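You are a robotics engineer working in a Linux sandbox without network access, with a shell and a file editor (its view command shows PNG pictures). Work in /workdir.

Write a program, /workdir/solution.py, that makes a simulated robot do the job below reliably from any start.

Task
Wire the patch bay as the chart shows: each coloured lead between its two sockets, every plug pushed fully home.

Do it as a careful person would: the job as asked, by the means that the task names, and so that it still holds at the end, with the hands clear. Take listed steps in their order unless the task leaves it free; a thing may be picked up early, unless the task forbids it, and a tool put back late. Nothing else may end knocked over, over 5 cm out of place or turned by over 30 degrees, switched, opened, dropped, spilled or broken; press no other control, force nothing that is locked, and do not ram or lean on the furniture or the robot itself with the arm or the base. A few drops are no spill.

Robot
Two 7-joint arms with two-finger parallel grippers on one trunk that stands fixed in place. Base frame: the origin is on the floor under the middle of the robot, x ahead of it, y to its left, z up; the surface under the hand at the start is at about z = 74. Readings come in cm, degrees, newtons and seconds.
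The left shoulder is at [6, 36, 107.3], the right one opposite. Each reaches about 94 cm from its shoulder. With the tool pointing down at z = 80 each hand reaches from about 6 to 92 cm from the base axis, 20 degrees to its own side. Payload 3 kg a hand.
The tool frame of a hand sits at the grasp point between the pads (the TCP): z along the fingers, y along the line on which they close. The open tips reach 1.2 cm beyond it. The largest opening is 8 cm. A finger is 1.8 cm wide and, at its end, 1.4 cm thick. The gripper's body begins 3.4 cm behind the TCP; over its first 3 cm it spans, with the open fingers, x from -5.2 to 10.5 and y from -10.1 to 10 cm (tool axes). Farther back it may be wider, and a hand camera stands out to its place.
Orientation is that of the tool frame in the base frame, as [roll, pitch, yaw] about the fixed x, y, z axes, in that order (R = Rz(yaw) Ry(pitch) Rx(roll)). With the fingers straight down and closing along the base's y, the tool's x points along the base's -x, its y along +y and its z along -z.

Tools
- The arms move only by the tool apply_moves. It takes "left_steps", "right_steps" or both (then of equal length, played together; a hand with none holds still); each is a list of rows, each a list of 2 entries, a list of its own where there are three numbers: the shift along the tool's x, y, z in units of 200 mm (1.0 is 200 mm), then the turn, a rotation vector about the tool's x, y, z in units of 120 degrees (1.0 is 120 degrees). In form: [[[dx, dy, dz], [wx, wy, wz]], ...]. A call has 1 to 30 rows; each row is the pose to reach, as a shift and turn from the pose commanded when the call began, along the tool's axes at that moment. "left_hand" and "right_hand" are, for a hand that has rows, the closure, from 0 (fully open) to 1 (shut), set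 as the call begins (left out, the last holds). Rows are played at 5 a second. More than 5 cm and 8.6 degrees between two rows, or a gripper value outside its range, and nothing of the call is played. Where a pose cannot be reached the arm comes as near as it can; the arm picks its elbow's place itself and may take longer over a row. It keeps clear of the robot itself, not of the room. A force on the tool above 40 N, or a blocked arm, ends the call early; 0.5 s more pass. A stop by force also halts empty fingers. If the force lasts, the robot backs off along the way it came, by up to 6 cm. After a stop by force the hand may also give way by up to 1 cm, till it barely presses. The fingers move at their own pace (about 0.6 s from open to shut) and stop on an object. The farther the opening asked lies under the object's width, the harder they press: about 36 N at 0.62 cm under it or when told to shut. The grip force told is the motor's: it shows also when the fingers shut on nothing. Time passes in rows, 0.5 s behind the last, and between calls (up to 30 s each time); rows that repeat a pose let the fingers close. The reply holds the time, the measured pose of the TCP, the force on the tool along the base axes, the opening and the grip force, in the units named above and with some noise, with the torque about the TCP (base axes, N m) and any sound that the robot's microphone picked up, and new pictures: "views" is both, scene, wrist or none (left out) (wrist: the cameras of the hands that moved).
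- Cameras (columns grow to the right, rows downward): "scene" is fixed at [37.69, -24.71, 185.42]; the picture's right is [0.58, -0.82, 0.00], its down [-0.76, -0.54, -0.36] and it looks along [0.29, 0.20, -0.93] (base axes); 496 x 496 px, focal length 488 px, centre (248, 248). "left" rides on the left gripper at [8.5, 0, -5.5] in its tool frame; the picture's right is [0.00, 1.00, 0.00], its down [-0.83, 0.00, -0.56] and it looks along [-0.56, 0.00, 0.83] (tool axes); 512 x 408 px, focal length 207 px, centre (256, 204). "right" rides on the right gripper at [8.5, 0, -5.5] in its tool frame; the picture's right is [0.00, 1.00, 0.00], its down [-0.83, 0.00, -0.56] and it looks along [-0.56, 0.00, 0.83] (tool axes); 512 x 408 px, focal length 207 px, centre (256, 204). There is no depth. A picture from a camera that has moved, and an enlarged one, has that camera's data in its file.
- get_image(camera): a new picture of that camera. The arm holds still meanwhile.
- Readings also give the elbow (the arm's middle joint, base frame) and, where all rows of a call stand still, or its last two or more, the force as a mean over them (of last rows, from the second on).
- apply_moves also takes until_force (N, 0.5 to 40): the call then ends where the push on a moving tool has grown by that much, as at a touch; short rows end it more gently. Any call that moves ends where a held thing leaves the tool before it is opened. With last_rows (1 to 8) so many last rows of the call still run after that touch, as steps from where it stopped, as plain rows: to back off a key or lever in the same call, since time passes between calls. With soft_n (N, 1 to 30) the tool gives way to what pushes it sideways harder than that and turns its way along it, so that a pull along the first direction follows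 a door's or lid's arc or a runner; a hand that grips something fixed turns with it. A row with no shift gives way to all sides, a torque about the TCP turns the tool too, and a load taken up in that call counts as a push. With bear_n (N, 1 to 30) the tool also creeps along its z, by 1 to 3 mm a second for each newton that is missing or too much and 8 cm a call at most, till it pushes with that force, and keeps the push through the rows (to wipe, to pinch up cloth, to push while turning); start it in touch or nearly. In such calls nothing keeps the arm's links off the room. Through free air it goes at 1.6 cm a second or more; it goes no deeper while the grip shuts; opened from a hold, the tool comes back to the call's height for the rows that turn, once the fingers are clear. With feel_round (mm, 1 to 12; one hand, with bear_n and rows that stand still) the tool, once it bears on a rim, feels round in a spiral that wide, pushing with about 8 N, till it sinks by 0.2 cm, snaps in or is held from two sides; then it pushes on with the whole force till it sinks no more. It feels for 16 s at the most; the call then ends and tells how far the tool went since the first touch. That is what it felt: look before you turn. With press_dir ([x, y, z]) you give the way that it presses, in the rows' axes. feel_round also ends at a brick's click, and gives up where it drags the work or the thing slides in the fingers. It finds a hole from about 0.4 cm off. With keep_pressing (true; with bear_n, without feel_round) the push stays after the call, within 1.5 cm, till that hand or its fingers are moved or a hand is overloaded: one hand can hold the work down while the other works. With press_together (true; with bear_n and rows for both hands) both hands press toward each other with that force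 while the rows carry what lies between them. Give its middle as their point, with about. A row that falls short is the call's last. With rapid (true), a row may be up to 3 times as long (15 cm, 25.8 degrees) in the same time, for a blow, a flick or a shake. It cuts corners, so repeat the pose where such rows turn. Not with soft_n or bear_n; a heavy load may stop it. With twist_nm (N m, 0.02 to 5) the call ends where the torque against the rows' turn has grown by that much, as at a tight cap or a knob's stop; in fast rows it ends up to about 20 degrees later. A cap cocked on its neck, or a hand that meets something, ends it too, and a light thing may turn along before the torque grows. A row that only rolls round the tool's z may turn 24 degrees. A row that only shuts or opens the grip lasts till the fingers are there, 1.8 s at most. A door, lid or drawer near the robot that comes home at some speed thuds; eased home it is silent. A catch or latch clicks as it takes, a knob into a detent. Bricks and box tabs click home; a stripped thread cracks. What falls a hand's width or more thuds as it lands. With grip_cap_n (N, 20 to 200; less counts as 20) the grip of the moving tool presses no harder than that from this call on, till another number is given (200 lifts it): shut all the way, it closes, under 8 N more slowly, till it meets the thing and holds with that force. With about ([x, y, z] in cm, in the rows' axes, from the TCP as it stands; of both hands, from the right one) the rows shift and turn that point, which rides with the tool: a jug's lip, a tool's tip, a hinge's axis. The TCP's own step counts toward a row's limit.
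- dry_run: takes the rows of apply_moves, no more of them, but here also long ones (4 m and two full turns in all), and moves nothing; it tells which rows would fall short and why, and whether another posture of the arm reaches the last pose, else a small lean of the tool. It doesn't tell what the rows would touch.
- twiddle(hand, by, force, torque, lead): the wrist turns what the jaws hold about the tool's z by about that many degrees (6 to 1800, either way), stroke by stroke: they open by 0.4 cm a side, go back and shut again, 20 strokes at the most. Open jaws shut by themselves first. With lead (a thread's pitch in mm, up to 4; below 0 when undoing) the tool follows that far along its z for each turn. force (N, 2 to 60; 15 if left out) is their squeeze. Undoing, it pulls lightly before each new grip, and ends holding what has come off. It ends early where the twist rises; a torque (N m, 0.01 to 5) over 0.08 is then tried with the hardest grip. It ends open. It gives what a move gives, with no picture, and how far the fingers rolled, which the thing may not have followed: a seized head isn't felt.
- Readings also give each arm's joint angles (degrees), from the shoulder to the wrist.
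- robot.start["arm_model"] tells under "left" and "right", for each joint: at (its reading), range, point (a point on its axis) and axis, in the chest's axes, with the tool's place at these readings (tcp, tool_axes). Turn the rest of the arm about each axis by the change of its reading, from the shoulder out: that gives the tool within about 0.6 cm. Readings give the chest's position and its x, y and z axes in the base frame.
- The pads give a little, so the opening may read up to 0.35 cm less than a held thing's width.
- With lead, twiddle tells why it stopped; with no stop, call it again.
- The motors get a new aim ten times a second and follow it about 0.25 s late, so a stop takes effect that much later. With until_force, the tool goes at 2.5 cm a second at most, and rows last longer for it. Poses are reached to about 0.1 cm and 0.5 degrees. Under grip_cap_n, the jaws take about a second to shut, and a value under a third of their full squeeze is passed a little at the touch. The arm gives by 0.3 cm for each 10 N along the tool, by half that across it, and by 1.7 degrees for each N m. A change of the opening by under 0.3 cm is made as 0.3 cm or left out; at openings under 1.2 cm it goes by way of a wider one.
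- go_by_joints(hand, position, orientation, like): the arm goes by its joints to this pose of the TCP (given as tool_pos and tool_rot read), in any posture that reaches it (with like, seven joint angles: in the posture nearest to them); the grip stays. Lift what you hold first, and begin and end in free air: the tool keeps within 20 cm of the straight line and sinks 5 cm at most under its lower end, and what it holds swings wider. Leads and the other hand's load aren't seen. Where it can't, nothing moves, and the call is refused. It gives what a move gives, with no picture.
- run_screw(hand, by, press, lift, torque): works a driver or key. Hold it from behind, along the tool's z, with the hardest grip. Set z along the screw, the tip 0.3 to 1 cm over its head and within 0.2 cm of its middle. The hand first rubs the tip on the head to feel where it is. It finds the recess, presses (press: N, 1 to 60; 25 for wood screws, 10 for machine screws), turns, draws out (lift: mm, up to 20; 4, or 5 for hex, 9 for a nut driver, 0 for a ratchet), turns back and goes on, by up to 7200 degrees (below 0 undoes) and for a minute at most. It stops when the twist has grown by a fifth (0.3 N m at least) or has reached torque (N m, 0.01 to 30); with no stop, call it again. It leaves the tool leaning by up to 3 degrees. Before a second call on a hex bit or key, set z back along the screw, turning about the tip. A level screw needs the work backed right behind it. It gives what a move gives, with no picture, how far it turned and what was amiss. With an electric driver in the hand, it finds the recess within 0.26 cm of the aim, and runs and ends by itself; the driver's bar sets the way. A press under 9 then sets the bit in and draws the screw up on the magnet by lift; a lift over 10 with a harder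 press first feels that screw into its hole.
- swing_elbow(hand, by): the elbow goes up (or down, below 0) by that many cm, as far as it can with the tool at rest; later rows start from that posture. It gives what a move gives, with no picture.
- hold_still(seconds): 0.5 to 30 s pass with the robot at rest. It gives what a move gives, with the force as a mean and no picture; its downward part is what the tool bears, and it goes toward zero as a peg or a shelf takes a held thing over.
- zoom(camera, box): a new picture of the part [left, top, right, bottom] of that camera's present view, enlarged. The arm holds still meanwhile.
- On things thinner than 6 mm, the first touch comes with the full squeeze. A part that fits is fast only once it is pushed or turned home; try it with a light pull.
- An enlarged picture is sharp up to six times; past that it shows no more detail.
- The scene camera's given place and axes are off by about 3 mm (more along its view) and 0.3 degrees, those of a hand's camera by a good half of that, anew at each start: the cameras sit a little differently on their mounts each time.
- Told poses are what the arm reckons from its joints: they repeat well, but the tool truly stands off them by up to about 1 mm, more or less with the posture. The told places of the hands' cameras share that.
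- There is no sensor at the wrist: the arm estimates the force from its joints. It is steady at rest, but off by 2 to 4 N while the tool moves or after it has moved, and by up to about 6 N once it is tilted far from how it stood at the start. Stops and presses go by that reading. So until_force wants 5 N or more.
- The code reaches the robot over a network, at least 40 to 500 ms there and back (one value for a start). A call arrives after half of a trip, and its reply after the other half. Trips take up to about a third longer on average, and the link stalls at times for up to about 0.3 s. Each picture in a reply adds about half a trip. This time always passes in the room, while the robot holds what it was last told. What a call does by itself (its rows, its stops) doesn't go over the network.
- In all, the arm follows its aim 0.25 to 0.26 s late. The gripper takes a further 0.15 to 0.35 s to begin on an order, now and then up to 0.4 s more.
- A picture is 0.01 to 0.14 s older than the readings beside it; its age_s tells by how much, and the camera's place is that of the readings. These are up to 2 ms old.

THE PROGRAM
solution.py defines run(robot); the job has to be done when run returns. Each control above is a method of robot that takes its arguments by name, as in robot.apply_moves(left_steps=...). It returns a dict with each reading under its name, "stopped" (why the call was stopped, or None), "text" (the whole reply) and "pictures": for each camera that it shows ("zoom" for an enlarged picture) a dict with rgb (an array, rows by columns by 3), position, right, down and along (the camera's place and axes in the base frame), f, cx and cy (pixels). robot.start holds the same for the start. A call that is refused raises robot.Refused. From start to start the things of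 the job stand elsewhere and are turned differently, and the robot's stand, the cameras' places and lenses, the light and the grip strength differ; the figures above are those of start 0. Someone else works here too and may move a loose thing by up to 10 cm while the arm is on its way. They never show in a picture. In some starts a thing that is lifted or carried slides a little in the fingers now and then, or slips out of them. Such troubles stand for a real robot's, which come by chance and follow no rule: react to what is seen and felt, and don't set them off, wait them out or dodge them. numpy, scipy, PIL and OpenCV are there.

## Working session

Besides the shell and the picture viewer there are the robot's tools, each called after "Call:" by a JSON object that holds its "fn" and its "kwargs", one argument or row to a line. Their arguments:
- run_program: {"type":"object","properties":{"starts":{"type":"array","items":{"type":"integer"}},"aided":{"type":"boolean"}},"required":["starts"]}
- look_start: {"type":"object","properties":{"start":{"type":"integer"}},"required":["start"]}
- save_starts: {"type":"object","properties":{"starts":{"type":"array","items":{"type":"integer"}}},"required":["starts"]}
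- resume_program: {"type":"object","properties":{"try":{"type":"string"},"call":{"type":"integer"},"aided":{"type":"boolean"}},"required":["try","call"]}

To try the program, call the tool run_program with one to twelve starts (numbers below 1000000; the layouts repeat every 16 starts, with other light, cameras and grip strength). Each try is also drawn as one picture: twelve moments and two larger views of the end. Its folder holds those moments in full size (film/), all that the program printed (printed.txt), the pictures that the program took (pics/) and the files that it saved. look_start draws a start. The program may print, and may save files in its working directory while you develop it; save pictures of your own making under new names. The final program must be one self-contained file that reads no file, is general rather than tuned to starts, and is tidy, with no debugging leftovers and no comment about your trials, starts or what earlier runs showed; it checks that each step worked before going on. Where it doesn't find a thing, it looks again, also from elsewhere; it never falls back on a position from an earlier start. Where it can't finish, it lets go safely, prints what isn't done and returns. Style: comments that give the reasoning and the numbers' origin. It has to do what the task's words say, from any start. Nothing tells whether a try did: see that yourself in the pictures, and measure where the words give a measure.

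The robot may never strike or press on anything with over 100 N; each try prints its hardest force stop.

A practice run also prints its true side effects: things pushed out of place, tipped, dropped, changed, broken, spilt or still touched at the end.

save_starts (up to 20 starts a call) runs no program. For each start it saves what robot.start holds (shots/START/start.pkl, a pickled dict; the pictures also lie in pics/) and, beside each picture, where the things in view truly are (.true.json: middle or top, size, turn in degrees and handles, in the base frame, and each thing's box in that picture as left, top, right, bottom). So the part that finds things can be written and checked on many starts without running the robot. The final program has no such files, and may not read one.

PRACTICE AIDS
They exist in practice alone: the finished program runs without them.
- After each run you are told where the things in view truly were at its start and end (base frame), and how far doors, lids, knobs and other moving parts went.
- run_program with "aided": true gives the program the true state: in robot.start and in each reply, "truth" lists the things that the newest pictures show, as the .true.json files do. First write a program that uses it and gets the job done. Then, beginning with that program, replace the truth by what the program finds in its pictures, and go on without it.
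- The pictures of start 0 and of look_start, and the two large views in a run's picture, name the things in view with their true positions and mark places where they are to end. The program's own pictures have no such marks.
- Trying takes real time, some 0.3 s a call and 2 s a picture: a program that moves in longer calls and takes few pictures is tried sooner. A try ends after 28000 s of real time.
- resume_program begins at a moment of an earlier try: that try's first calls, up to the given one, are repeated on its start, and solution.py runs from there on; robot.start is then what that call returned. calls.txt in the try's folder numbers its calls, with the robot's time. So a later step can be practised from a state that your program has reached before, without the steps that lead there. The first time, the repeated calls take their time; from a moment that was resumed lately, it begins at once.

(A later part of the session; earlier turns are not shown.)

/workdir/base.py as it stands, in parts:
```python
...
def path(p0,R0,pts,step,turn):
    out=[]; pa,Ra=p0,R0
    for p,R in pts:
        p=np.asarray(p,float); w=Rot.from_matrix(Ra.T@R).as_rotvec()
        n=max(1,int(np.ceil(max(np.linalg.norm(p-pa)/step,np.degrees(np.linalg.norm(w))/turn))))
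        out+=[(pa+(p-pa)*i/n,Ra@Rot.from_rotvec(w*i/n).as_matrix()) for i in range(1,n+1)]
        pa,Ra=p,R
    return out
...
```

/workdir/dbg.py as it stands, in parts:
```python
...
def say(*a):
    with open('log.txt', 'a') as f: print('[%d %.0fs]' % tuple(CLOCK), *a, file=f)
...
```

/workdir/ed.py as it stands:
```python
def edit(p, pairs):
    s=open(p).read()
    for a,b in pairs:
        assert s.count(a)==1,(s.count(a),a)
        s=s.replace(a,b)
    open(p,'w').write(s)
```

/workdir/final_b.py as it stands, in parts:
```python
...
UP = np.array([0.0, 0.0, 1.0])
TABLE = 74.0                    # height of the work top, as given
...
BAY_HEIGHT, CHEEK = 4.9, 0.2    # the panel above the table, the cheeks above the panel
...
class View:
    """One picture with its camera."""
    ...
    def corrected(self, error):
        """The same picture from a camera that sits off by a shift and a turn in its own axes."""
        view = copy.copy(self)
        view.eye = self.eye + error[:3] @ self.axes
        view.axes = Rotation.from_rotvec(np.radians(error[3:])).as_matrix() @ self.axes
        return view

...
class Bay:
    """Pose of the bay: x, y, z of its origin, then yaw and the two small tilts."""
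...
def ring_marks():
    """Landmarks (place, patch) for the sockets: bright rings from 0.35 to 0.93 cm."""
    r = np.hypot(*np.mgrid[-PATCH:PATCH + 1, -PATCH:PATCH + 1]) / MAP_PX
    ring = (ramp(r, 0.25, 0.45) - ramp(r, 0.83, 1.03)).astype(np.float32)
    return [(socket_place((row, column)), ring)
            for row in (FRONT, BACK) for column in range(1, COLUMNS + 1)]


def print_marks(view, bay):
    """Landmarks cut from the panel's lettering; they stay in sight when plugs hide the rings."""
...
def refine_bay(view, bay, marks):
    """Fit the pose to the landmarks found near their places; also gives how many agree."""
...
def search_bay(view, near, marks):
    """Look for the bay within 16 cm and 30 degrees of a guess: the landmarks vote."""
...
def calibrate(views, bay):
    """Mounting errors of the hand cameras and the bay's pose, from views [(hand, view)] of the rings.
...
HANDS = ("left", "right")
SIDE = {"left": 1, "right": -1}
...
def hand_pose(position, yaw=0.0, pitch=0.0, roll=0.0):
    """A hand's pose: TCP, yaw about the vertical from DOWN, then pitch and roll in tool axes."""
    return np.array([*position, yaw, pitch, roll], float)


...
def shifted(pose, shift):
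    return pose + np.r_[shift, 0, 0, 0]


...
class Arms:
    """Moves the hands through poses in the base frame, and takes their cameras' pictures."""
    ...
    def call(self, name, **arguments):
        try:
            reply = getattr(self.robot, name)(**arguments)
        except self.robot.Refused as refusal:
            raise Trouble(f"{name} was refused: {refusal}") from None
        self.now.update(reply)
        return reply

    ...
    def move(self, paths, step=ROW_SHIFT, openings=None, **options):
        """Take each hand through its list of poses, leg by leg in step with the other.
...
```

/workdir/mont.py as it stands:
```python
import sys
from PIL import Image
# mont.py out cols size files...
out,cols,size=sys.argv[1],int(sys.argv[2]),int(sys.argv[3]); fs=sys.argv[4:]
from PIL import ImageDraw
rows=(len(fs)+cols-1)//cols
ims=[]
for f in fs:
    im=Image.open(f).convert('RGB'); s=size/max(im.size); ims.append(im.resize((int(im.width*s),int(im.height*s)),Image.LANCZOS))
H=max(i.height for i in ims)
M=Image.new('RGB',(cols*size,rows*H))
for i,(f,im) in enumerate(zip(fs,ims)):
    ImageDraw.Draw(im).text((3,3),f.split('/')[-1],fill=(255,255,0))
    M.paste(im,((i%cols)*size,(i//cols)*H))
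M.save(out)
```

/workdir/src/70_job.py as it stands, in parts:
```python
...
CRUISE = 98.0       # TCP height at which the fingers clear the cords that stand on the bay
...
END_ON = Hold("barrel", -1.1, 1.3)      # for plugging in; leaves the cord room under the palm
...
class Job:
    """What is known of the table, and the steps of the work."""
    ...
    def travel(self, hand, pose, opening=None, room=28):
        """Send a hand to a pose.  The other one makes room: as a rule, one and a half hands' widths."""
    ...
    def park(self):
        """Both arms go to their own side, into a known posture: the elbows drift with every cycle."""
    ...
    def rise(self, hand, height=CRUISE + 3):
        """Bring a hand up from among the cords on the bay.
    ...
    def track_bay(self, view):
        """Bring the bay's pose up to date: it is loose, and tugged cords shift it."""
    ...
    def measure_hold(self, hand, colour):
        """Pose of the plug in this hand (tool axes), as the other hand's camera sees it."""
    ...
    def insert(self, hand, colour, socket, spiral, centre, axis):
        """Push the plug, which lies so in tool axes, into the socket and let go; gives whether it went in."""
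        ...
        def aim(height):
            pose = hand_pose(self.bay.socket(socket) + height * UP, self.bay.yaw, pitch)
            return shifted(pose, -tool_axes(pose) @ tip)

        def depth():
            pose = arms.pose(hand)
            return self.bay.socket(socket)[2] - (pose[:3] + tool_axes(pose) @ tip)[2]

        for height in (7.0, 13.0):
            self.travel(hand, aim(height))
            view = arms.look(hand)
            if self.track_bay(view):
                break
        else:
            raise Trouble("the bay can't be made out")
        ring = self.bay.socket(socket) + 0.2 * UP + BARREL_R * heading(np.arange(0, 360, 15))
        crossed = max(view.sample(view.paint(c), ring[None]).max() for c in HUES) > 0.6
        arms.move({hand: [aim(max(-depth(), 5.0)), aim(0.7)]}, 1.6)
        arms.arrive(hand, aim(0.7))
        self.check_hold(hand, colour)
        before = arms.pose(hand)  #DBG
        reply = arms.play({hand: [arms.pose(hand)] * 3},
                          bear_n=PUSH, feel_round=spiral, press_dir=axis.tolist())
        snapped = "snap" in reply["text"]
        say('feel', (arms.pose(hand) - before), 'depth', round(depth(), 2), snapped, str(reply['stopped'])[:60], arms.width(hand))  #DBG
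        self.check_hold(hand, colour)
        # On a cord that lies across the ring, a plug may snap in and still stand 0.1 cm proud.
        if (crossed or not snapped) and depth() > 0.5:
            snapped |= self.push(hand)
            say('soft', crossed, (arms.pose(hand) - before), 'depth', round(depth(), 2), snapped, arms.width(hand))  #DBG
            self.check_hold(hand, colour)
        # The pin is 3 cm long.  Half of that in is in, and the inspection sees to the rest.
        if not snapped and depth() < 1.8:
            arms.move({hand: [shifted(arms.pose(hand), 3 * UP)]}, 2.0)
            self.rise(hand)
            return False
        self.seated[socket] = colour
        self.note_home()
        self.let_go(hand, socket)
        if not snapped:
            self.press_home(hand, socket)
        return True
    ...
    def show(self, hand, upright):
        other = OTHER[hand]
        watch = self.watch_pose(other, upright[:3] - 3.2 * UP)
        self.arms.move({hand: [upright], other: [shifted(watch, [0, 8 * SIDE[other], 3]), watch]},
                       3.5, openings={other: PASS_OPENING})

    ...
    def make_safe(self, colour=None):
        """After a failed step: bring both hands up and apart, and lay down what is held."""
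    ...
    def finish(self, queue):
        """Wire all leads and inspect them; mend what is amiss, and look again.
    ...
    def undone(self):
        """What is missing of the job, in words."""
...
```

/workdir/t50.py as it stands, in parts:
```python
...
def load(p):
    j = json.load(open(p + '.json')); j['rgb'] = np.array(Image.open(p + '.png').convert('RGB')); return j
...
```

View /workdir/v/a.png

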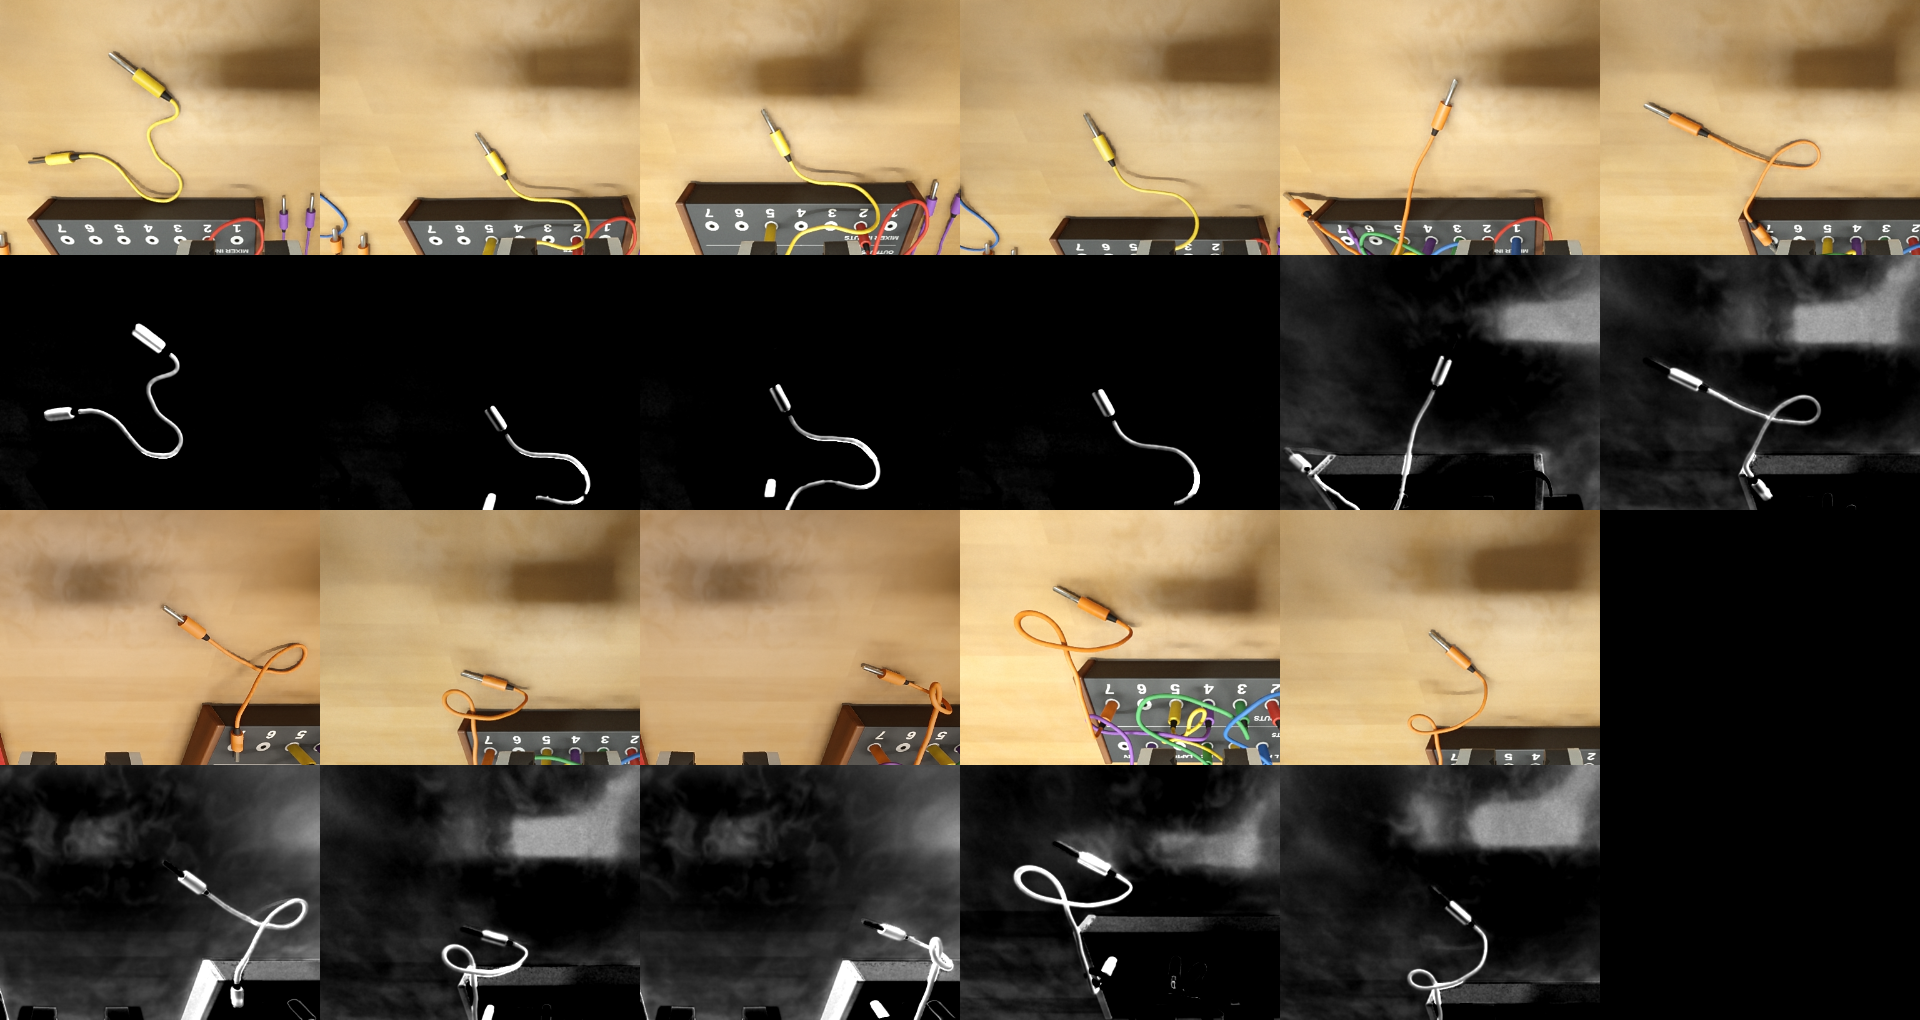

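```bash
cd /workdir && python - <<'EOF'
import glob, json, os, numpy as np
for r in sorted(glob.glob('runs/05[012]_*')):
    seq = ''
    for f in sorted(glob.glob(r + '/pics/*.json')):
        j = json.load(open(f)); n = os.path.basename(f)
        if int(n[:3]) < 18: continue
        a, p = j['along'], j['position']
        if 'zoom' not in n: seq += 'I'
        elif abs(a[2]) < 0.28: seq += 'h'
        elif j['f'] > 700: seq += 'p'
        else: seq += '.'
    print(r[5:], 'held looks', seq.count('h'), seq)
EOF
md5sum solution.py runs/05[012]_*/solution.py | awk '{print $1}' | sort | uniq -c
grep -n -i -E "#.*(\bstart [0-9]|trial run|earlier run|in tests|debug|todo|practice)|open\(|imwrite|\.save\(|truth" solution.py; grep -n "print(" solution.py; python -m py_compile solution.py && echo compiled
```

```text
050_start128 held looks 26 ...p..phhI..phhI..phhI..phhI..phhI..phhI..phhI..phhI..phhI..phhI..phhI.I..phhI...p.p.p.phhI.......p.
050_start145 held looks 24 .pIIIIII..phhI..phhI..p.phhI..phhI..phhI..phhI..phhI...hhI..phhI..phhI..phhI..phhI.....I.....
050_start162 held looks 24 .p..phhI..phhI..phhI..phhI..phhI...hhI..phhI..phhI..phhI..phhI..phhI.I..phhI.......p.
050_start179 held looks 26 .phhI..phh.phhI..p..phhI...hhI..phhI..phhI..phhI..phhI..phhI..phhI..phhI..phhI.......I.......I.......
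050_start196 held looks 24 ...pIIIII..phhI..phhI..p...p.p..phhI..phhI..phhI..phhI..phhI..phhI..phhI..phhI..phhI..phhI.....
051_start213 held looks 24 .phhI..phhI..phhI..phhI..phhI..phhI..p.phhI..phhI..phhI..phhI..phhI...hhI.......p..pI.......p..p
051_start230 held looks 24 ...p..phhI..phhI..pIIIIIIIII..phhI..p.phhI....phhI..phhI..phhI..phhI..phhI..phhI..phhI..phhI.....
051_start247 held looks 25 .pIIII..phhI..phhI..phhI..phhI..phhI..phhI..phhI..I.hI..phhI..phhI...hhI..phhI..p.phhI.....
051_start264 held looks 24 .pIII..phhI.....hhI..pIII...hhI..p.phhI..phhI..phhI..phhI..phhI..phhI..phhI..phhI..p..hhI.....
051_start281 held looks 24 .p..phhI..phhI..phhI..phhI..phhI..phhI..p.phhI..phhI..phhI..phhI..phhI..phhI.......p.
051_start298 held looks 27 .p..phhI...hhI..p...hhI..........I.hI..phhI..phhI..phhI..phhI..phhI..phhI..phhI....p.phhI.I...........p.phhI..........p.p.phhI.....I.....I.......p.
052_start315 held looks 25 ..II..p.p.p..phhI..phhI..phhI..phhI..phhI..p.phhI..phhI..phhI..phhI..ph.phhI..phhI..phhI.......
052_start332 held looks 24 .pIIIIII..phhI..p.p.p.phhI..p..phhI..phhI..phhI..phhI..phhI..phhI..phhI..phhI..phhI..phhI.......p..pI.....
052_start349 held looks 24 ...p..phhI..phhI..phhI..phhI..phhI..phhI..phhI..phhI..phhI...hhI..phhI..phhI.......
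052_start366 held looks 24 .pIIIII..phhI..phhI..pIIIIII..phhI..phhI..phhI..phhI...hhI..phhI..phhI..phhI..phhI....phhI.....
052_start383 held looks 24 .pI..phhI..phhI..phhI..phhI..phhI..phhI..phhI...hhI..phhI..phhI..phhI..phhI.......
     17 7400c3a76d3a610056c6881fd088181a
1748:                print(f"Looking again: {trouble}.")
1760:        print(f"Stopped early: {error!r}")
1766:        print(f"Not done: {fault}.")
compiled
```

```bash
cd /workdir && python - <<'EOF' > /tmp/files.txt
import glob, json, os
def seq(r):
    s, fs = '', []
    for f in sorted(glob.glob(r + '/pics/*.json')):
        j = json.load(open(f)); n = os.path.basename(f)
        if int(n[:3]) < 18: continue
        s += 'I' if 'zoom' not in n else 'h' if abs(j['along'][2]) < 0.28 else 'p' if j['f'] > 700 else '.'
        fs.append(f[:-5] + '.png')
    return s, fs
for r, pat, off in (('052_start315', 'ph.ph', 0), ('050_start179', 'phh.ph', 0), ('051_start247', '..I.hI', 0), ('050_start128', 'hI.I..', 0), ('050_start128', '...p.p.p.phh', 2)):
    s, fs = seq('runs/' + r); i = s.index(pat) + off
    print(' '.join(fs[i:i + 6]))
EOF
python mont.py v/a.png 6 300 $(cat /tmp/files.txt)
```

```text
(no output)
```

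View /workdir/v/a.png

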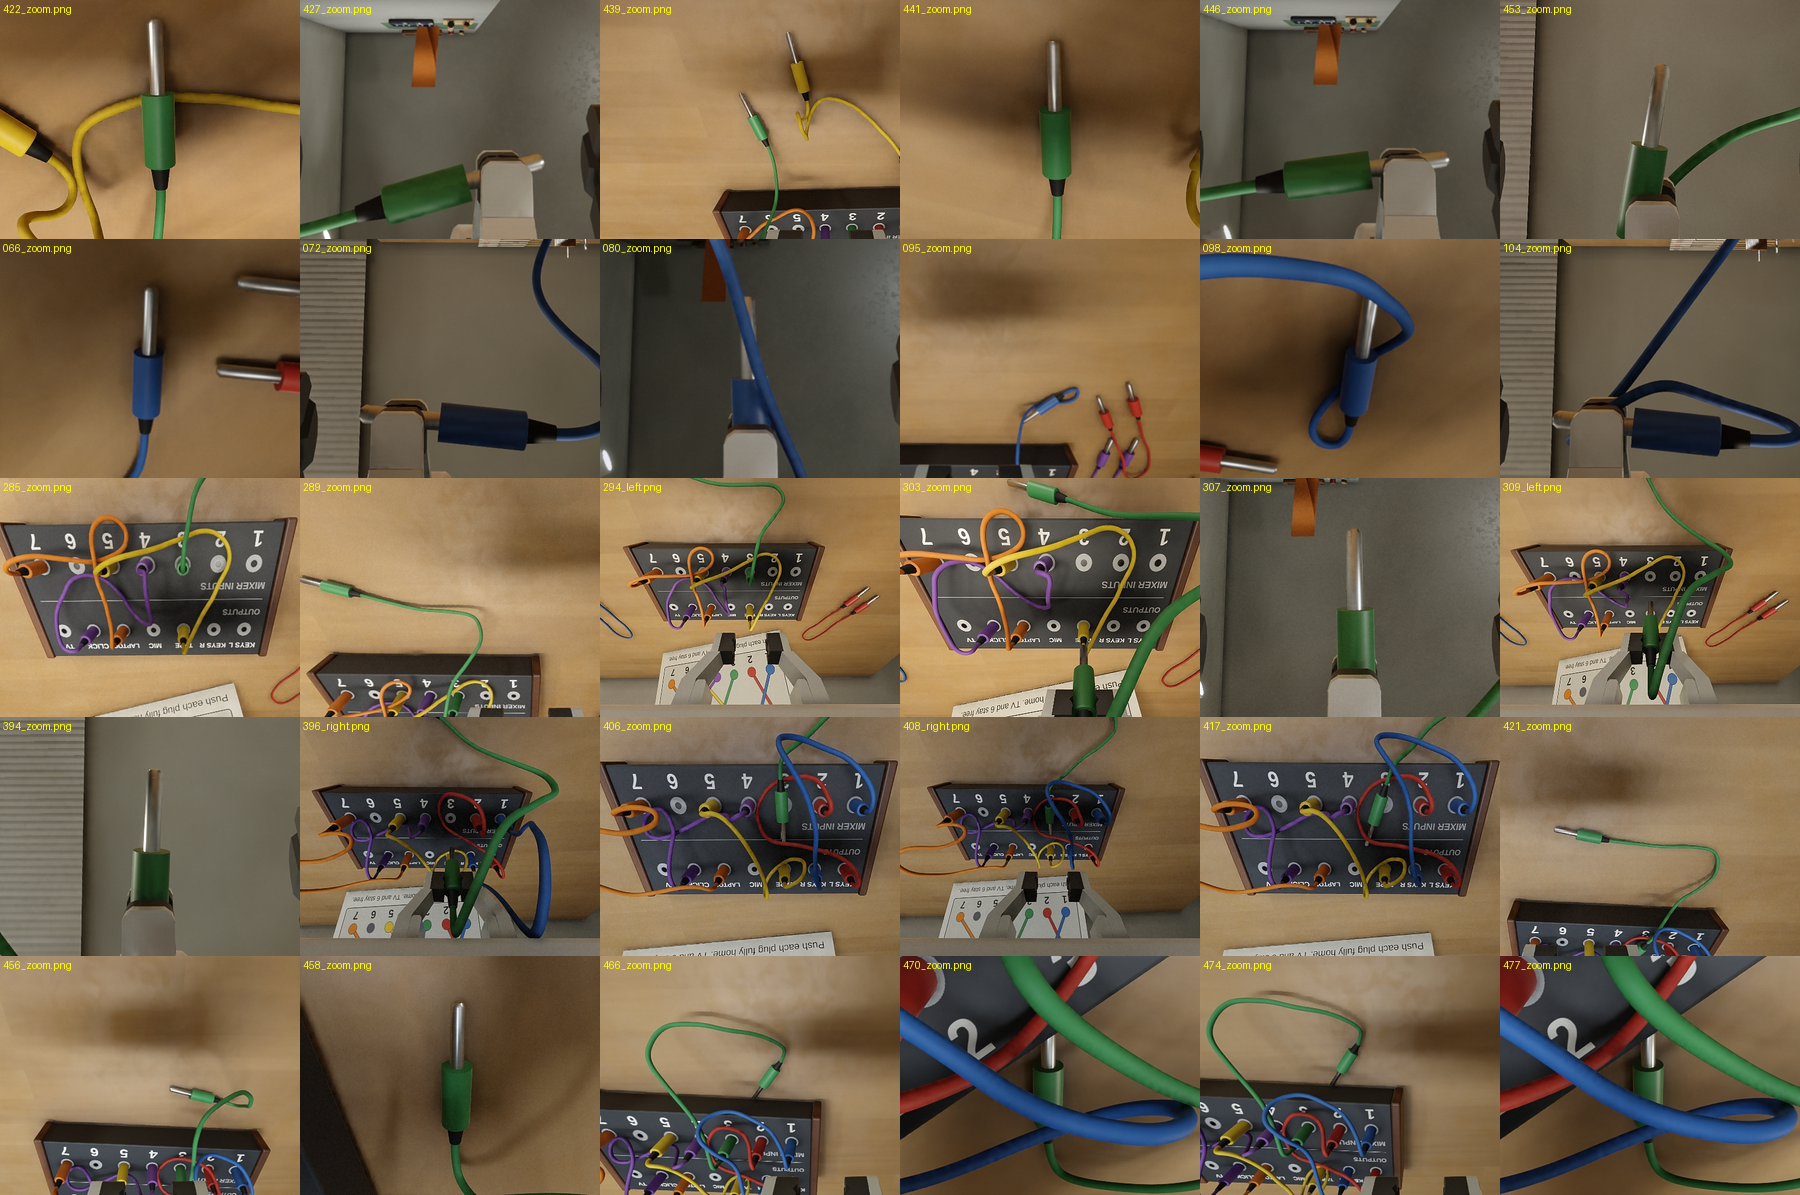

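```bash
cd /workdir && python - <<'EOF'
import glob, os
for r, pic in (('050_start128', '396_right'), ('051_start298', '497_right'), ('050_start162', None)):
    calls = [l.split() for l in open(f'runs/{r}/calls.txt') if l[0].isdigit()]
    pics = [os.path.basename(f)[:-4] for f in sorted(glob.glob(f'runs/{r}/pics/*.png')) if not os.path.basename(f).startswith('000')]
    pc = [c for c in calls if c[3] in ('zoom', 'get_image')]
    print(r, len(pics), len(pc))
    if pic is None:
        full = [i for i, p in enumerate(pics) if 'zoom' not in p]
        k = [a for a, b in zip(full, full[1:]) if b - a == 2 and int(pics[a][:3]) > 20][0]
    else: k = pics.index(pic)
    n = int(pc[k][0]); print(pics[k], [' '.join(c) for c in calls[n - 1:n + 14]])
EOF
cat res.py; cat mk.sh; sed -n '/^class Arms/,/^class Job/p' solution.py | head -210
```

```text
050_start128 108 108
396_right ['347 719.1 s get_image', '348 722.8 s apply_moves', '349 740.4 s apply_moves', '350 745.1 s apply_moves', '351 747.8 s apply_moves', '352 748.8 s apply_moves', '353 752.2 s apply_moves', '354 756.5 s apply_moves', '355 757.7 s apply_moves', '356 757.8 s zoom', '357 759.2 s apply_moves', '358 759.3 s get_image', '359 763.4 s apply_moves', '360 765.9 s apply_moves', '361 767.1 s apply_moves']
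051_start298 156 156
497_right ['442 1055.1 s get_image', '443 1059.4 s apply_moves', '444 1077.3 s apply_moves', '445 1082.3 s apply_moves', '446 1085.0 s apply_moves', '447 1086.5 s apply_moves', '448 1090.3 s apply_moves', '449 1094.7 s apply_moves', '450 1096.5 s apply_moves', '451 1098.6 s apply_moves', '452 1103.2 s apply_moves', '453 1104.7 s apply_moves', '454 1105.0 s zoom', '455 1109.3 s apply_moves', '456 1109.7 s get_image']
050_start162 94 94
391_left ['341 795.9 s get_image', '342 800.2 s apply_moves', '343 805.9 s apply_moves', '344 810.9 s apply_moves', '345 812.9 s apply_moves', '346 814.2 s apply_moves', '347 817.7 s apply_moves', '348 822.3 s apply_moves', '349 823.7 s apply_moves', '350 824.0 s zoom', '351 828.0 s apply_moves', '352 828.3 s get_image', '353 830.7 s apply_moves', '354 833.3 s apply_moves', '355 834.5 s apply_moves']

def revive(robot, run, bay=None):
    """A Job for a resumed try."""
    from PIL import Image
    d = '/workdir/runs/' + run + '/'
    job = Job.__new__(Job); arms = job.arms = Arms.__new__(Arms)
    arms.robot = robot; arms.now = dict(robot.start); arms.yaw = {h: 0.0 for h in HANDS}
    arms.first_view, arms.first_pose = {}, {}
    for h, n in (('left', 2), ('right', 3)):
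        s = pickle.load(open(d + 'c%03d.pkl' % n, 'rb')); s['pic']['rgb'] = np.array(Image.open(d + 'c%03d_%s.jpg' % (n, h)))
        arms.first_view[h] = View(s['pic']); arms.first_pose[h] = s['pose'][h]
    arms.camera_error = pickle.load(open(d + 'c011.pkl', 'rb'))['err']
    arms.shoulder = {h: np.array([6, 36 * SIDE[h], 107.3]) for h in HANDS}
    s = pickle.load(open(d + 'c011.pkl', 'rb')); s['pic']['rgb'] = np.array(Image.open(d + 'c011_zoom.jpg'))
    view = View(s['pic']).corrected(arms.camera_error['left'])
    job.bay, _ = search_bay(view, Bay([*(s['pose']['left'][:3] + [2, 0, -15]), 0, 0, 0]), ring_marks())
    job.marks = ring_marks() + print_marks(view, job.bay)
    job.chart = {'blue': [(-1, 1), (1, 2)], 'red': [(-1, 2), (1, 1)], 'green': [(-1, 3), (1, 4)], 'purple': [(-1, 4), (1, 6)], 'yellow': [(-1, 5), (1, 3)], 'orange': [(-1, 7), (1, 5)]}
    job.loose = {c: [] for c in job.chart}; job.expected = {}; job.seated = {}; job.shunned = []; job.caught = set(); job.lifted = set(); job.holds = {}; job.proud = {}; job.turns = collections.Counter(); job.failures = 0; job.home = None
    if not all(h + '_tool_pos' in arms.now for h in HANDS): arms.call('hold_still', seconds=0.5)
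    return job
#!/bin/bash
# mk.sh [extra.py]: development build
cat src/*.py dbg.py $1 > solution.py; python -m py_compile solution.py && wc -l solution.py
class Arms:
    """Moves the hands through poses in the base frame, and takes their cameras' pictures."""

    def __init__(self, robot):
        self.robot = robot
        self.now = dict(robot.start)
        self.yaw = {hand: 0.0 for hand in HANDS}        # last aim, to count whole turns
        self.camera_error = {hand: np.zeros(6) for hand in HANDS}
        self.first_view = {hand: View(robot.start["pictures"][hand]) for hand in HANDS}
        self.first_pose = {hand: self.pose(hand) for hand in HANDS}
        chest = np.array(robot.start["chest position"])
        self.shoulder = {hand: chest + robot.start["arm_model"][hand]["point"][0] for hand in HANDS}

    def call(self, name, **arguments):
        try:
            reply = getattr(self.robot, name)(**arguments)
        except self.robot.Refused as refusal:
            raise Trouble(f"{name} was refused: {refusal}") from None
        self.now.update(reply)
        return reply

    def pose(self, hand):
        axes = turn("xyz", self.now[hand + "_tool_rot"])
        yaw, pitch, roll = Rotation.from_matrix(DOWN @ axes).as_euler("ZYX", degrees=True)
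        yaw = self.yaw[hand] + wrap(-yaw - self.yaw[hand])
        return hand_pose(self.now[hand + "_tool_pos"], yaw, pitch, roll)

    def width(self, hand):
        return self.now[hand + "_gripper_width"]

    def stretch(self, hand, point):
        """Level distance from the shoulder."""
        return np.linalg.norm((point[:3] - self.shoulder[hand])[:2])

    def reachable(self, hand, pose):
        """The pose, drawn toward the shoulder if need be: a row out of reach would cut its call short."""
        wrist = pose[:3] - WRIST_BEHIND * tool_axes(pose)[:, 2] - self.shoulder[hand]
        excess = np.linalg.norm(wrist[:2]) - WRIST_ASIDE - np.sqrt(ARM ** 2 - wrist[2] ** 2)
        return shifted(pose, -max(excess, 0) * heading(bearing(wrist)))

    def yaw_for(self, hand, point, direction):
        """The yaw that lays tool x along a direction, and the degrees of wrist travel left there."""
        # The last joint turns 164 degrees each way from a middle that lies 45 degrees off the arm's bearing.
        middle = bearing(point - self.shoulder[hand]) - 45 * SIDE[hand]
        off = wrap(bearing(direction) - 180 - middle)
        return middle + off, 164 - abs(off)

    def play(self, rows, openings=None, **options):
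        """One call of apply_moves with these poses as its rows."""
        arguments = {hand + "_hand": 1 - width / 8 for hand, width in (openings or {}).items()}
        for hand, poses in rows.items():
            start = self.pose(hand)
            back = tool_axes(start).T
            arguments[hand + "_steps"] = [
                [(back @ (pose - start)[:3] / 20).tolist(),
                 (np.degrees(Rotation.from_matrix(back @ tool_axes(pose)).as_rotvec()) / 120).tolist()]
                for pose in poses]
            self.yaw[hand] = poses[-1][3]
        return self.call("apply_moves", **arguments, **options)

    def move(self, paths, step=ROW_SHIFT, openings=None, **options):
        """Take each hand through its list of poses, leg by leg in step with the other.

        A stop is a Trouble, unless a touch was asked for: then it gives True.
        """
        last = {hand: self.pose(hand) for hand in paths}
        rows = {hand: [] for hand in paths}
        for leg in range(max(map(len, paths.values()))):
            goals = {hand: self.reachable(hand, path[:leg + 1][-1]) for hand, path in paths.items()}
            changes = [goals[hand] - last[hand] for hand in paths]
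            count = max(max(np.linalg.norm(d[:3]) / step, (np.hypot(d[3], d[4]) + abs(d[5])) / ROW_TURN)
                        for d in changes)
            for hand in paths:
                rows[hand] += list(np.linspace(last[hand], goals[hand], int(count + 0.97) + 1)[1:])
            last = goals
        # One row at rest lets the arm settle for a picture.  21 rows stay under half a turn.
        rows = {hand: rows[hand] + [last[hand]] for hand in paths}
        total = len(rows[next(iter(paths))])
        for part in np.array_split(np.arange(total), -(-total // 21)):
            piece = {hand: [rows[hand][i] for i in part] for hand in paths}
            stop = self.play(piece, openings, **options)["stopped"]
            if stop and "until_force" in options:
                return True
            if stop:
                raise Trouble(stop)
        return False

    def arrive(self, hand, pose):
        """Make sure that the hand is where it was sent."""
        miss = self.pose(hand) - pose
        if np.linalg.norm(miss[:3]) > 0.5 or np.abs(miss[3:]).max() > 2.5:
            raise Trouble(f"the {hand} hand fell short by {np.round(miss, 1)}")

    def joints(self, hand):
        return np.array(self.now[hand + "_joint angles"])

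    def force(self, hand):
        return np.array(self.now[hand + "_force"])

    def go_by_joints(self, hand, pose, like):
        angles = Rotation.from_matrix(tool_axes(pose)).as_euler("xyz", degrees=True)
        reply = self.call("go_by_joints", hand=hand, position=pose[:3].tolist(),
                          orientation=angles.tolist(), like=like)
        self.yaw[hand] = pose[3]
        if reply["stopped"]:
            raise Trouble(reply["stopped"])

    def grip(self, hand, width):
        self.play({hand: [self.pose(hand)]}, {hand: width})

    def look(self, hand, target=None, radius=None):
        """A picture by the hand's camera, enlarged to radius cm around a target if one is given."""
        if target is None:
            picture = self.call("get_image", camera=hand)["pictures"][hand]
        else:
            # The camera rides with the tool, so carry the target back to the first picture's pose.
            pose, first, view = self.pose(hand), self.first_pose[hand], self.first_view[hand]
            point = first[:3] + tool_axes(first) @ tool_axes(pose).T @ (target - pose[:3])
            size = np.array(view.grey.shape[::-1])
            half = size / 2 * np.clip(radius * view.scale(point) / (size[1] / 2), 1 / 6, 0.98)
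            middle = np.clip(view.pixel(point), half, size - half)
            box = np.r_[middle - half, middle + half].astype(int).tolist()
            picture = self.call("zoom", camera=hand, box=box)["pictures"]["zoom"]
        return View(picture).corrected(self.camera_error[hand])


# ------------------------------------------------------------------ the job

CRUISE = 98.0       # TCP height at which the fingers clear the cords that stand on the bay
ARCH = 94.0         # TCP height at which the camera's top is above the highest arch a cord can make
HANG = 120.0        # TCP height at which a lead (33 cm of cord and a plug) hangs free
REACH = 77.0        # from the shoulder with the tool down; 80 is the very limit
NEAR_X = 38.0       # leads are put down no nearer than this: the table ends at about 30
TETHER = 24.0       # how far from its seated plug a lead's other end may be laid: 33 cm less the sag
PALM = -3.6         # tool z of the hand's underside, found by touch
PUSH = 27.0         # a socket's spring gives at 16 to 20 N
CLEAR = 0.45        # least rating of a plug; clutter stays under it
SURE = 0.55         # rating of a plug that nothing hides; 0.7 is the highest there is
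PROUD = 0.07        # a plug seen to stand out by more is pressed again: 2.5 times the measuring scatter

PICK_OPENING = 2.1  # leaves 0.4 cm each side of a barrel, and the fingers fit between two plugs
PASS_OPENING = 5.0  # wide enough to look between the fingers
PARKED = [-12, -22, 12, 150, 6, 51, -49]    # joint angles from which a whole cycle stays off their ends

# Costs by which picks are compared; an easy one costs about 7.
TIGHT = 4.0         # a hold that intrudes by 0.5 cm, which uses up the margin
DETOUR = 20.0       # the lead can only be laid somewhere better, to be picked again
HOPELESS = 100.0

TURNS = 14          # for one lead: an easy one needs two, and a vain search costs four
PATIENCE = 12       # failed steps in a row (two for each lead) after which going on would only do harm

# Ways to hold a plug: the place along it, and what the jaws then read.
Hold = collections.namedtuple("Hold", "name along width")
BY_PIN = Hold("pin", 3.0, 0.55)         # the 1.8 cm finger is 0.55 cm clear of the barrel
BY_BARREL = Hold("barrel", 0.0, 1.3)    # bears a pull; the smooth pin slips at 10 N
BY_CORD = Hold("cord", -3.9, 0.35)      # just behind the boot, where it still runs straight
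END_ON = Hold("barrel", -1.1, 1.3)      # for plugging in; leaves the cord room under the palm


def hand_points(opening):
    """Points (tool axes) on the parts of the hand that come lowest, and in the gap that the pads sweep."""
    profile = [(out, 1.2) for out in (-opening / 2, -opening / 4, 0, 0.35, 0.7, 1.05, 1.4)]
    profile += [(1.5, 0.0), (2.6, -1.5), (2.6, PALM)]
    fingers = [[x, sign * (opening / 2 + out), z]
               for x in (-0.9, -0.3, 0.3, 0.9) for sign in (-1, 1) for out, z in profile]
    body = grid([-3.2, -1.6, 0, 1.6, 3.2], np.linspace(-10, 10, 17), [PALM])
    middle = grid([-5.2, 6.5, 8.5, 10.5], [-2, 0, 2], [PALM])       # the rear box and the camera
    return np.vstack([fingers, body, middle])


class Blocked(Trouble):
    """No plug of the lead can be picked where it lies."""


class Job:
```

```bash
cd /workdir && grep -n "def insert" -A52 src/70_job.py | grep -n DBG; cat runs/0[2345]*/log.txt | grep -a -i "INSERT\|pushed\|RECOVER push\|felt" | cut -c1-230 | awk 'NR%60==1' | head -8; echo ----; grep -a -h "False" runs/0[2345]*/log.txt | grep -a -i "insert\|felt\|push" | cut -c1-260 | tail -40
```

```text
30:659-        before = arms.pose(hand)  #DBG
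34:663-        say('feel', (arms.pose(hand) - before), 'depth', round(depth(), 2), snapped, str(reply['stopped'])[:60], arms.width(hand))  #DBG
39:668-            say('soft', crossed, (arms.pose(hand) - before), 'depth', round(depth(), 2), snapped, arms.width(hand))  #DBG
----
```

```bash
cd /workdir && echo "feel snapped:"; cat runs/0[2345]*/log.txt | grep -a "\] feel" | grep -a " True " | sed 's/.*depth \([-0-9.]*\) .*/\1/' | sort -n | awk '{a[NR]=$1} END {print NR, a[1], a[int(NR*.02)+1], a[int(NR/2)], a[int(NR*.98)], a[NR]}'; echo "not snapped:"; grep -a -A1 "\] feel.* False " runs/0[2345]*/log.txt | grep -a "feel\|soft" | sed 's/runs\///; s/\/log.txt//' | cut -c1-200 | tail -60
```

```text
feel snapped:
350 2.88 2.94 3.12 3.31 3.44
not snapped:
024_start51:[258 526s] feel [ 0.08 -0.06 -3.71 -0.1   1.   -0.6 ] depth 2.95 False stopped in row 3 (left hand): it sank and bears again, or is 1.32
024_start51-[259 529s] soft [ 0.07 -0.1  -4.27  0.    0.2  -1.5 ] depth 3.51 True 1.34
024_start51:[314 645s] feel [ 0.02 -0.07 -3.4   0.    0.3   0.9 ] depth 2.68 False stopped in row 3 (right hand): it sank and bears again, or i 1.3
024_start51-[315 647s] soft [ 0.01 -0.09 -3.86  0.1  -1.3   0.2 ] depth 3.14 True 1.3
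030_start65:[416 896s] feel [ 0.11 -0.04 -3.51  0.1   1.4  -0.3 ] depth 2.71 False stopped in row 3 (right hand): it sank and bears again, or i 1.31
030_start65-[417 900s] soft [ 0.08 -0.02 -3.99  0.4   0.6  -0.6 ] depth 3.2 True 1.31
030_start68:[288 591s] feel [ 0.07 -0.1  -3.46  0.    0.5   0.2 ] depth 2.65 False stopped in row 3 (right hand): it sank and bears again, or i 1.27
030_start68-[289 594s] soft [ 0.09 -0.12 -4.08  0.1  -0.5   0.1 ] depth 3.27 True 1.3
031_start76:[182 373s] feel [ 0.22  0.53 -1.02 -1.8   0.3  -0.2 ] depth 0.35 False None 1.32
032_start72:[158 294s] feel [ 0.14  0.12 -3.29 -0.1   0.5   2.2 ] depth 2.61 False stopped in row 3 (left hand): it sank and bears again, or is 1.3
032_start72-[159 297s] soft [ 0.13  0.14 -3.83  0.5  -0.7   2.5 ] depth 3.15 True 1.3
032_start72:[223 441s] feel [-0.08 -0.13 -2.89  0.5   0.   -1.2 ] depth 2.14 False stopped in row 3 (right hand): it sank and bears again, or i 1.3
032_start72-[224 445s] soft [-0.1  -0.14 -4.19  0.7  -1.4  -2.1 ] depth 3.44 True 1.33
032_start72:[361 745s] feel [ 0.06 -0.02 -3.51  0.2   1.3   0.7 ] depth 2.77 False stopped in row 3 (right hand): it sank and bears again, or i 1.3
032_start72-[362 748s] soft [ 0.12 -0.04 -3.93  0.9   0.8  -0.2 ] depth 3.19 True 1.33
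032_start79:[314 668s] feel [ 0.12  0.02 -3.54  0.    0.3   0.2 ] depth 2.87 False stopped in row 3 (right hand): it sank and bears again, or i 1.33
032_start79-[315 672s] soft [ 0.11 -0.05 -3.68 -0.6  -0.3  -1.2 ] depth 3.01 False 1.33
034_start81:[242 582s] feel [ 0.07  0.03 -3.52  0.    0.5  -0.1 ] depth 2.75 False stopped in row 3 (left hand): it sank and bears again, or is 1.3
034_start81-[243 586s] soft [ 0.07  0.01 -4.01  0.1  -0.4   0.1 ] depth 3.24 True 1.3
034_start86:[323 640s] feel [ 0.1  -0.06 -3.4   0.2   0.    0.5 ] depth 2.68 False stopped in row 3 (right hand): it sank and bears again, or i 1.26
034_start86-[324 644s] soft [ 0.09 -0.12 -3.87  1.7  -1.5  -0.4 ] depth 3.14 True 1.26
035_start80:[176 351s] feel [ 0.03 -0.12 -3.35  0.3   0.3  -0.7 ] depth 2.65 False stopped in row 3 (left hand): it sank and bears again, or is 1.29
035_start80-[177 355s] soft [ 0.   -0.13 -3.79  0.4  -0.6  -0.6 ] depth 3.09 False 1.26
035_start83:[343 692s] feel [ 0.1  -0.05 -3.55 -0.1   0.1   1.  ] depth 2.81 False stopped in row 3 (right hand): it sank and bears again, or i 1.29
035_start83-[344 696s] soft [ 0.13 -0.04 -3.62  0.    0.    1.  ] depth 2.88 False 1.29
038_start12:[183 424s] feel [ 0.37  0.09 -5.06  1.1  -1.9  -0.1 ] depth 4.33 False stopped in row 3 (left hand): it sank and bears again, or is 1.27
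038_start12-[184 429s] soft [ 0.32 -0.02 -5.44  1.1  -2.5   0.3 ] depth 4.72 False 1.29
038_start12:[708 1734s] feel [ 0.01  0.05 -3.08 -0.1   1.    1.5 ] depth 2.38 False stopped in row 3 (right hand): it sank and bears again, or i 1.31
038_start12-[709 1739s] soft [ 0.04  0.01 -3.84 -0.2  -1.5   0.  ] depth 3.13 True 1.33
038_start12:[791 1950s] feel [ 0.05  0.04 -3.56 -0.4   0.5  -0.4 ] depth 2.86 False stopped in row 3 (left hand): it sank and bears again, or is 1.31
038_start12-[792 1953s] soft [ 0.08  0.07 -4.02 -9.7  -0.2   0.8 ] depth 3.32 True 1.31
038_start52:[545 1131s] feel [-0.17  0.34 -1.12  0.2  -0.4   0.7 ] depth 0.43 False None 1.29
038_start55:[616 1243s] feel [ 0.18 -0.01 -3.37 -0.2   0.3   0.4 ] depth 2.72 False stopped in row 3 (left hand): it sank and bears again, or is 1.32
038_start55-[617 1248s] soft [ 0.17 -0.01 -4.18 -0.1  -1.4   1.6 ] depth 3.53 True 1.32
038_start55:[1195 2392s] feel [ 0.11 -0.01 -3.41  0.5   0.3  -0.7 ] depth 2.72 False stopped in row 3 (left hand): it sank and bears again, or is 1.32
038_start55-[1196 2397s] soft [ 0.12 -0.03 -4.1   0.3  -0.9  -1.3 ] depth 3.41 True 1.32
038_start55:[1798 3584s] feel [-0.5   0.11 -3.47 -0.3  -1.2   0.2 ] depth 2.84 False stopped in row 3 (right hand): it sank and bears again, or i 1.3
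038_start55-[1799 3589s] soft [-0.52  0.1  -3.87 -0.6  -2.8   0.8 ] depth 3.25 True 1.32
038_start55:[1897 3811s] feel [-0.03  0.06 -3.2  -0.2  -0.8   1.8 ] depth 2.03 False stopped in row 3 (left hand): it sank and bears again, or is 1.32
038_start55-[1898 3814s] soft [-0.05  0.01 -4.27  7.   -2.1   2.  ] depth 3.09 True 1.32
038_start55:[1970 3945s] feel [ 0.09 -0.14 -2.92  0.1   0.   -0.9 ] depth 2.29 False stopped in row 3 (left hand): it sank and bears again, or is 1.3
038_start55-[1971 3950s] soft [ 0.13 -0.1  -4.01  0.   -1.   -0.5 ] depth 3.38 True 1.32
043_start108:[212 446s] feel [-0.07 -0.08 -3.41 -0.1   1.3   0.4 ] depth 2.66 False stopped in row 3 (right hand): it sank and bears again, or i 1.31
043_start108-[213 448s] soft False [-0.1   0.02 -3.99 11.8   1.2  -0.1 ] depth 3.24 True 1.31
043_start108:[268 582s] feel [ 0.08 -0.03 -3.56  0.    1.4   0.3 ] depth 2.78 False stopped in row 3 (right hand): it sank and bears again, or i 1.31
043_start108-[269 587s] soft True [ 0.05 -0.05 -4.03 -0.3   1.1   0.8 ] depth 3.25 True 1.31
```

```bash
cd /workdir && nproc && sed -n 655,680p src/70_job.py && cat > e40_ed.py <<'EOF'
from ed import edit
edit('src/70_job.py', [
("""        # On a cord that lies across the ring, a plug may snap in and still stand 0.1 cm proud.
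        if (crossed or not snapped) and depth() > 0.5:
""",
"""        # On a cord that lies across the ring, a plug may snap in and still stand 0.1 cm proud.
        if (crossed or not snapped) and entered():
"""),
("""        # The pin is 3 cm long.  Half of that in is in, and the inspection sees to the rest.
        if not snapped and depth() < 1.8:
""",
"""        if not snapped and not entered():
"""),
("""        for height in (7.0, 13.0):
            self.travel(hand, aim(height))
""",
"""        def entered():
            # The pin is 3 cm long and binds no sooner than 2 cm in.  With less it is on the rim, where
            # a hard push would fold it over; with much more it has given way in the fingers.
            return 1.7 < depth() < 3.9

        for height in (7.0, 13.0):
            self.travel(hand, aim(height))
"""),
])
EOF
PYTHONPATH=. python e40_ed.py
cat > res2.py <<'EOF'

def revive2(robot, run, last):
    """A Job for a resumed try of the clean build, from the pictures it took."""
    import json, glob, os
    from PIL import Image
    d = '/workdir/runs/' + run + '/pics/'
    def load(n):
        j = json.load(open(d + n + '.json')); j['rgb'] = np.array(Image.open(d + n + '.png').convert('RGB')); return View(j)
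    job = Job.__new__(Job); arms = job.arms = Arms.__new__(Arms)
    arms.robot = robot; arms.now = dict(robot.start); arms.yaw = {h: 0.0 for h in HANDS}
    arms.shoulder = {h: np.array([6, 36 * SIDE[h], 107.3]) for h in HANDS}
    names = sorted(os.path.basename(f)[:-4] for f in glob.glob(d + '0[01]*.png') if not os.path.basename(f).startswith('000'))
    middle = Bay([66, 0, TABLE + BAY_HEIGHT, 0, 0, 0])
    bay = search_bay(load(names[0]), middle, ring_marks())[0]
    arms.camera_error, bay, misfit = calibrate([(n[4:], load(n)) for n in names[:6]], bay)
    view = load(names[6]).corrected(arms.camera_error['left'])
    bay, count = refine_bay(view, bay, ring_marks())
    job.bay = bay; job.marks = ring_marks() + print_marks(view, bay)
    ok = job.track_bay(load(last).corrected(arms.camera_error[last[4:]]))
    say('revived', names[:7], misfit, count, ok)
    job.chart = {'blue': [(-1, 1), (1, 2)], 'red': [(-1, 2), (1, 1)], 'green': [(-1, 3), (1, 4)], 'purple': [(-1, 4), (1, 6)], 'yellow': [(-1, 5), (1, 3)], 'orange': [(-1, 7), (1, 5)]}
    job.loose = {c: [] for c in job.chart}; job.expected = {}; job.seated = {}; job.shunned = []; job.caught = set(); job.lifted = set(job.chart); job.holds = {}; job.proud = {}; job.turns = collections.Counter(); job.failures = 0; job.home = None
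    arms.first_view, arms.first_pose = {}, {}
    if not all(h + '_tool_pos' in arms.now for h in HANDS): arms.call('hold_still', seconds=0.5)
    for h in HANDS:
        arms.first_view[h] = View(arms.call('get_image', camera=h)['pictures'][h]); arms.first_pose[h] = arms.pose(h)
    return job
EOF
cat > e41.py <<'EOF'

def run(robot):
    say('TEXT', robot.start['text'][:500].replace('\n', ' | '))
    text = robot.start['text']
    which = '050_start128' if robot.start['time'] < 900 else '051_start298'
    colour, last = ('green', '396_right') if '128' in which else ('orange', '497_right')
    job = revive2(robot, which, last); arms = job.arms; hand = 'right'
    socket = job.chart[colour][0]
    job.seated = {s: c for c, ss in job.chart.items() for s in ss if c != colour}
    job.holds[hand] = END_ON
    pose = arms.pose(hand)
    say('STATE', pose, 'socket', job.bay.socket(socket), 'tcp over panel', pose[2] - job.bay.socket(socket)[2])
    arms.move({hand: [shifted(arms.pose(hand), 3 * UP)]}, 2.0)
    job.rise(hand)
    upright = hand_pose([job.bay.origin[0] - 24, job.bay.socket(socket)[1] - 5, CRUISE + 2])
    try:
        job.show(hand, upright)
        hold = job.measure_hold(hand, colour)
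        say('HOLD', hold)
        say('SECOND', job.insert(hand, colour, socket, 9, *hold))
    except Trouble as t:
        say('TROUBLE', t); job.make_safe(colour)
    job.finish([colour]); job.park(); say('END', job.undone())
EOF
cat res2.py e41.py > x.py; ./mk.sh x.py
```

```text
2
        crossed = max(view.sample(view.paint(c), ring[None]).max() for c in HUES) > 0.6
        arms.move({hand: [aim(max(-depth(), 5.0)), aim(0.7)]}, 1.6)
        arms.arrive(hand, aim(0.7))
        self.check_hold(hand, colour)
        before = arms.pose(hand)  #DBG
        reply = arms.play({hand: [arms.pose(hand)] * 3},
                          bear_n=PUSH, feel_round=spiral, press_dir=axis.tolist())
        snapped = "snap" in reply["text"]
        say('feel', (arms.pose(hand) - before), 'depth', round(depth(), 2), snapped, str(reply['stopped'])[:60], arms.width(hand))  #DBG
        self.check_hold(hand, colour)
        # On a cord that lies across the ring, a plug may snap in and still stand 0.1 cm proud.
        if (crossed or not snapped) and depth() > 0.5:
            snapped |= self.push(hand)
            say('soft', crossed, (arms.pose(hand) - before), 'depth', round(depth(), 2), snapped, arms.width(hand))  #DBG
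            self.check_hold(hand, colour)
        # The pin is 3 cm long.  Half of that in is in, and the inspection sees to the rest.
        if not snapped and depth() < 1.8:
            arms.move({hand: [shifted(arms.pose(hand), 3 * UP)]}, 2.0)
            self.rise(hand)
            return False
        self.seated[socket] = colour
        self.note_home()
        self.let_go(hand, socket)
        if not snapped:
            self.press_home(hand, socket)
        return True
1886 solution.py
```

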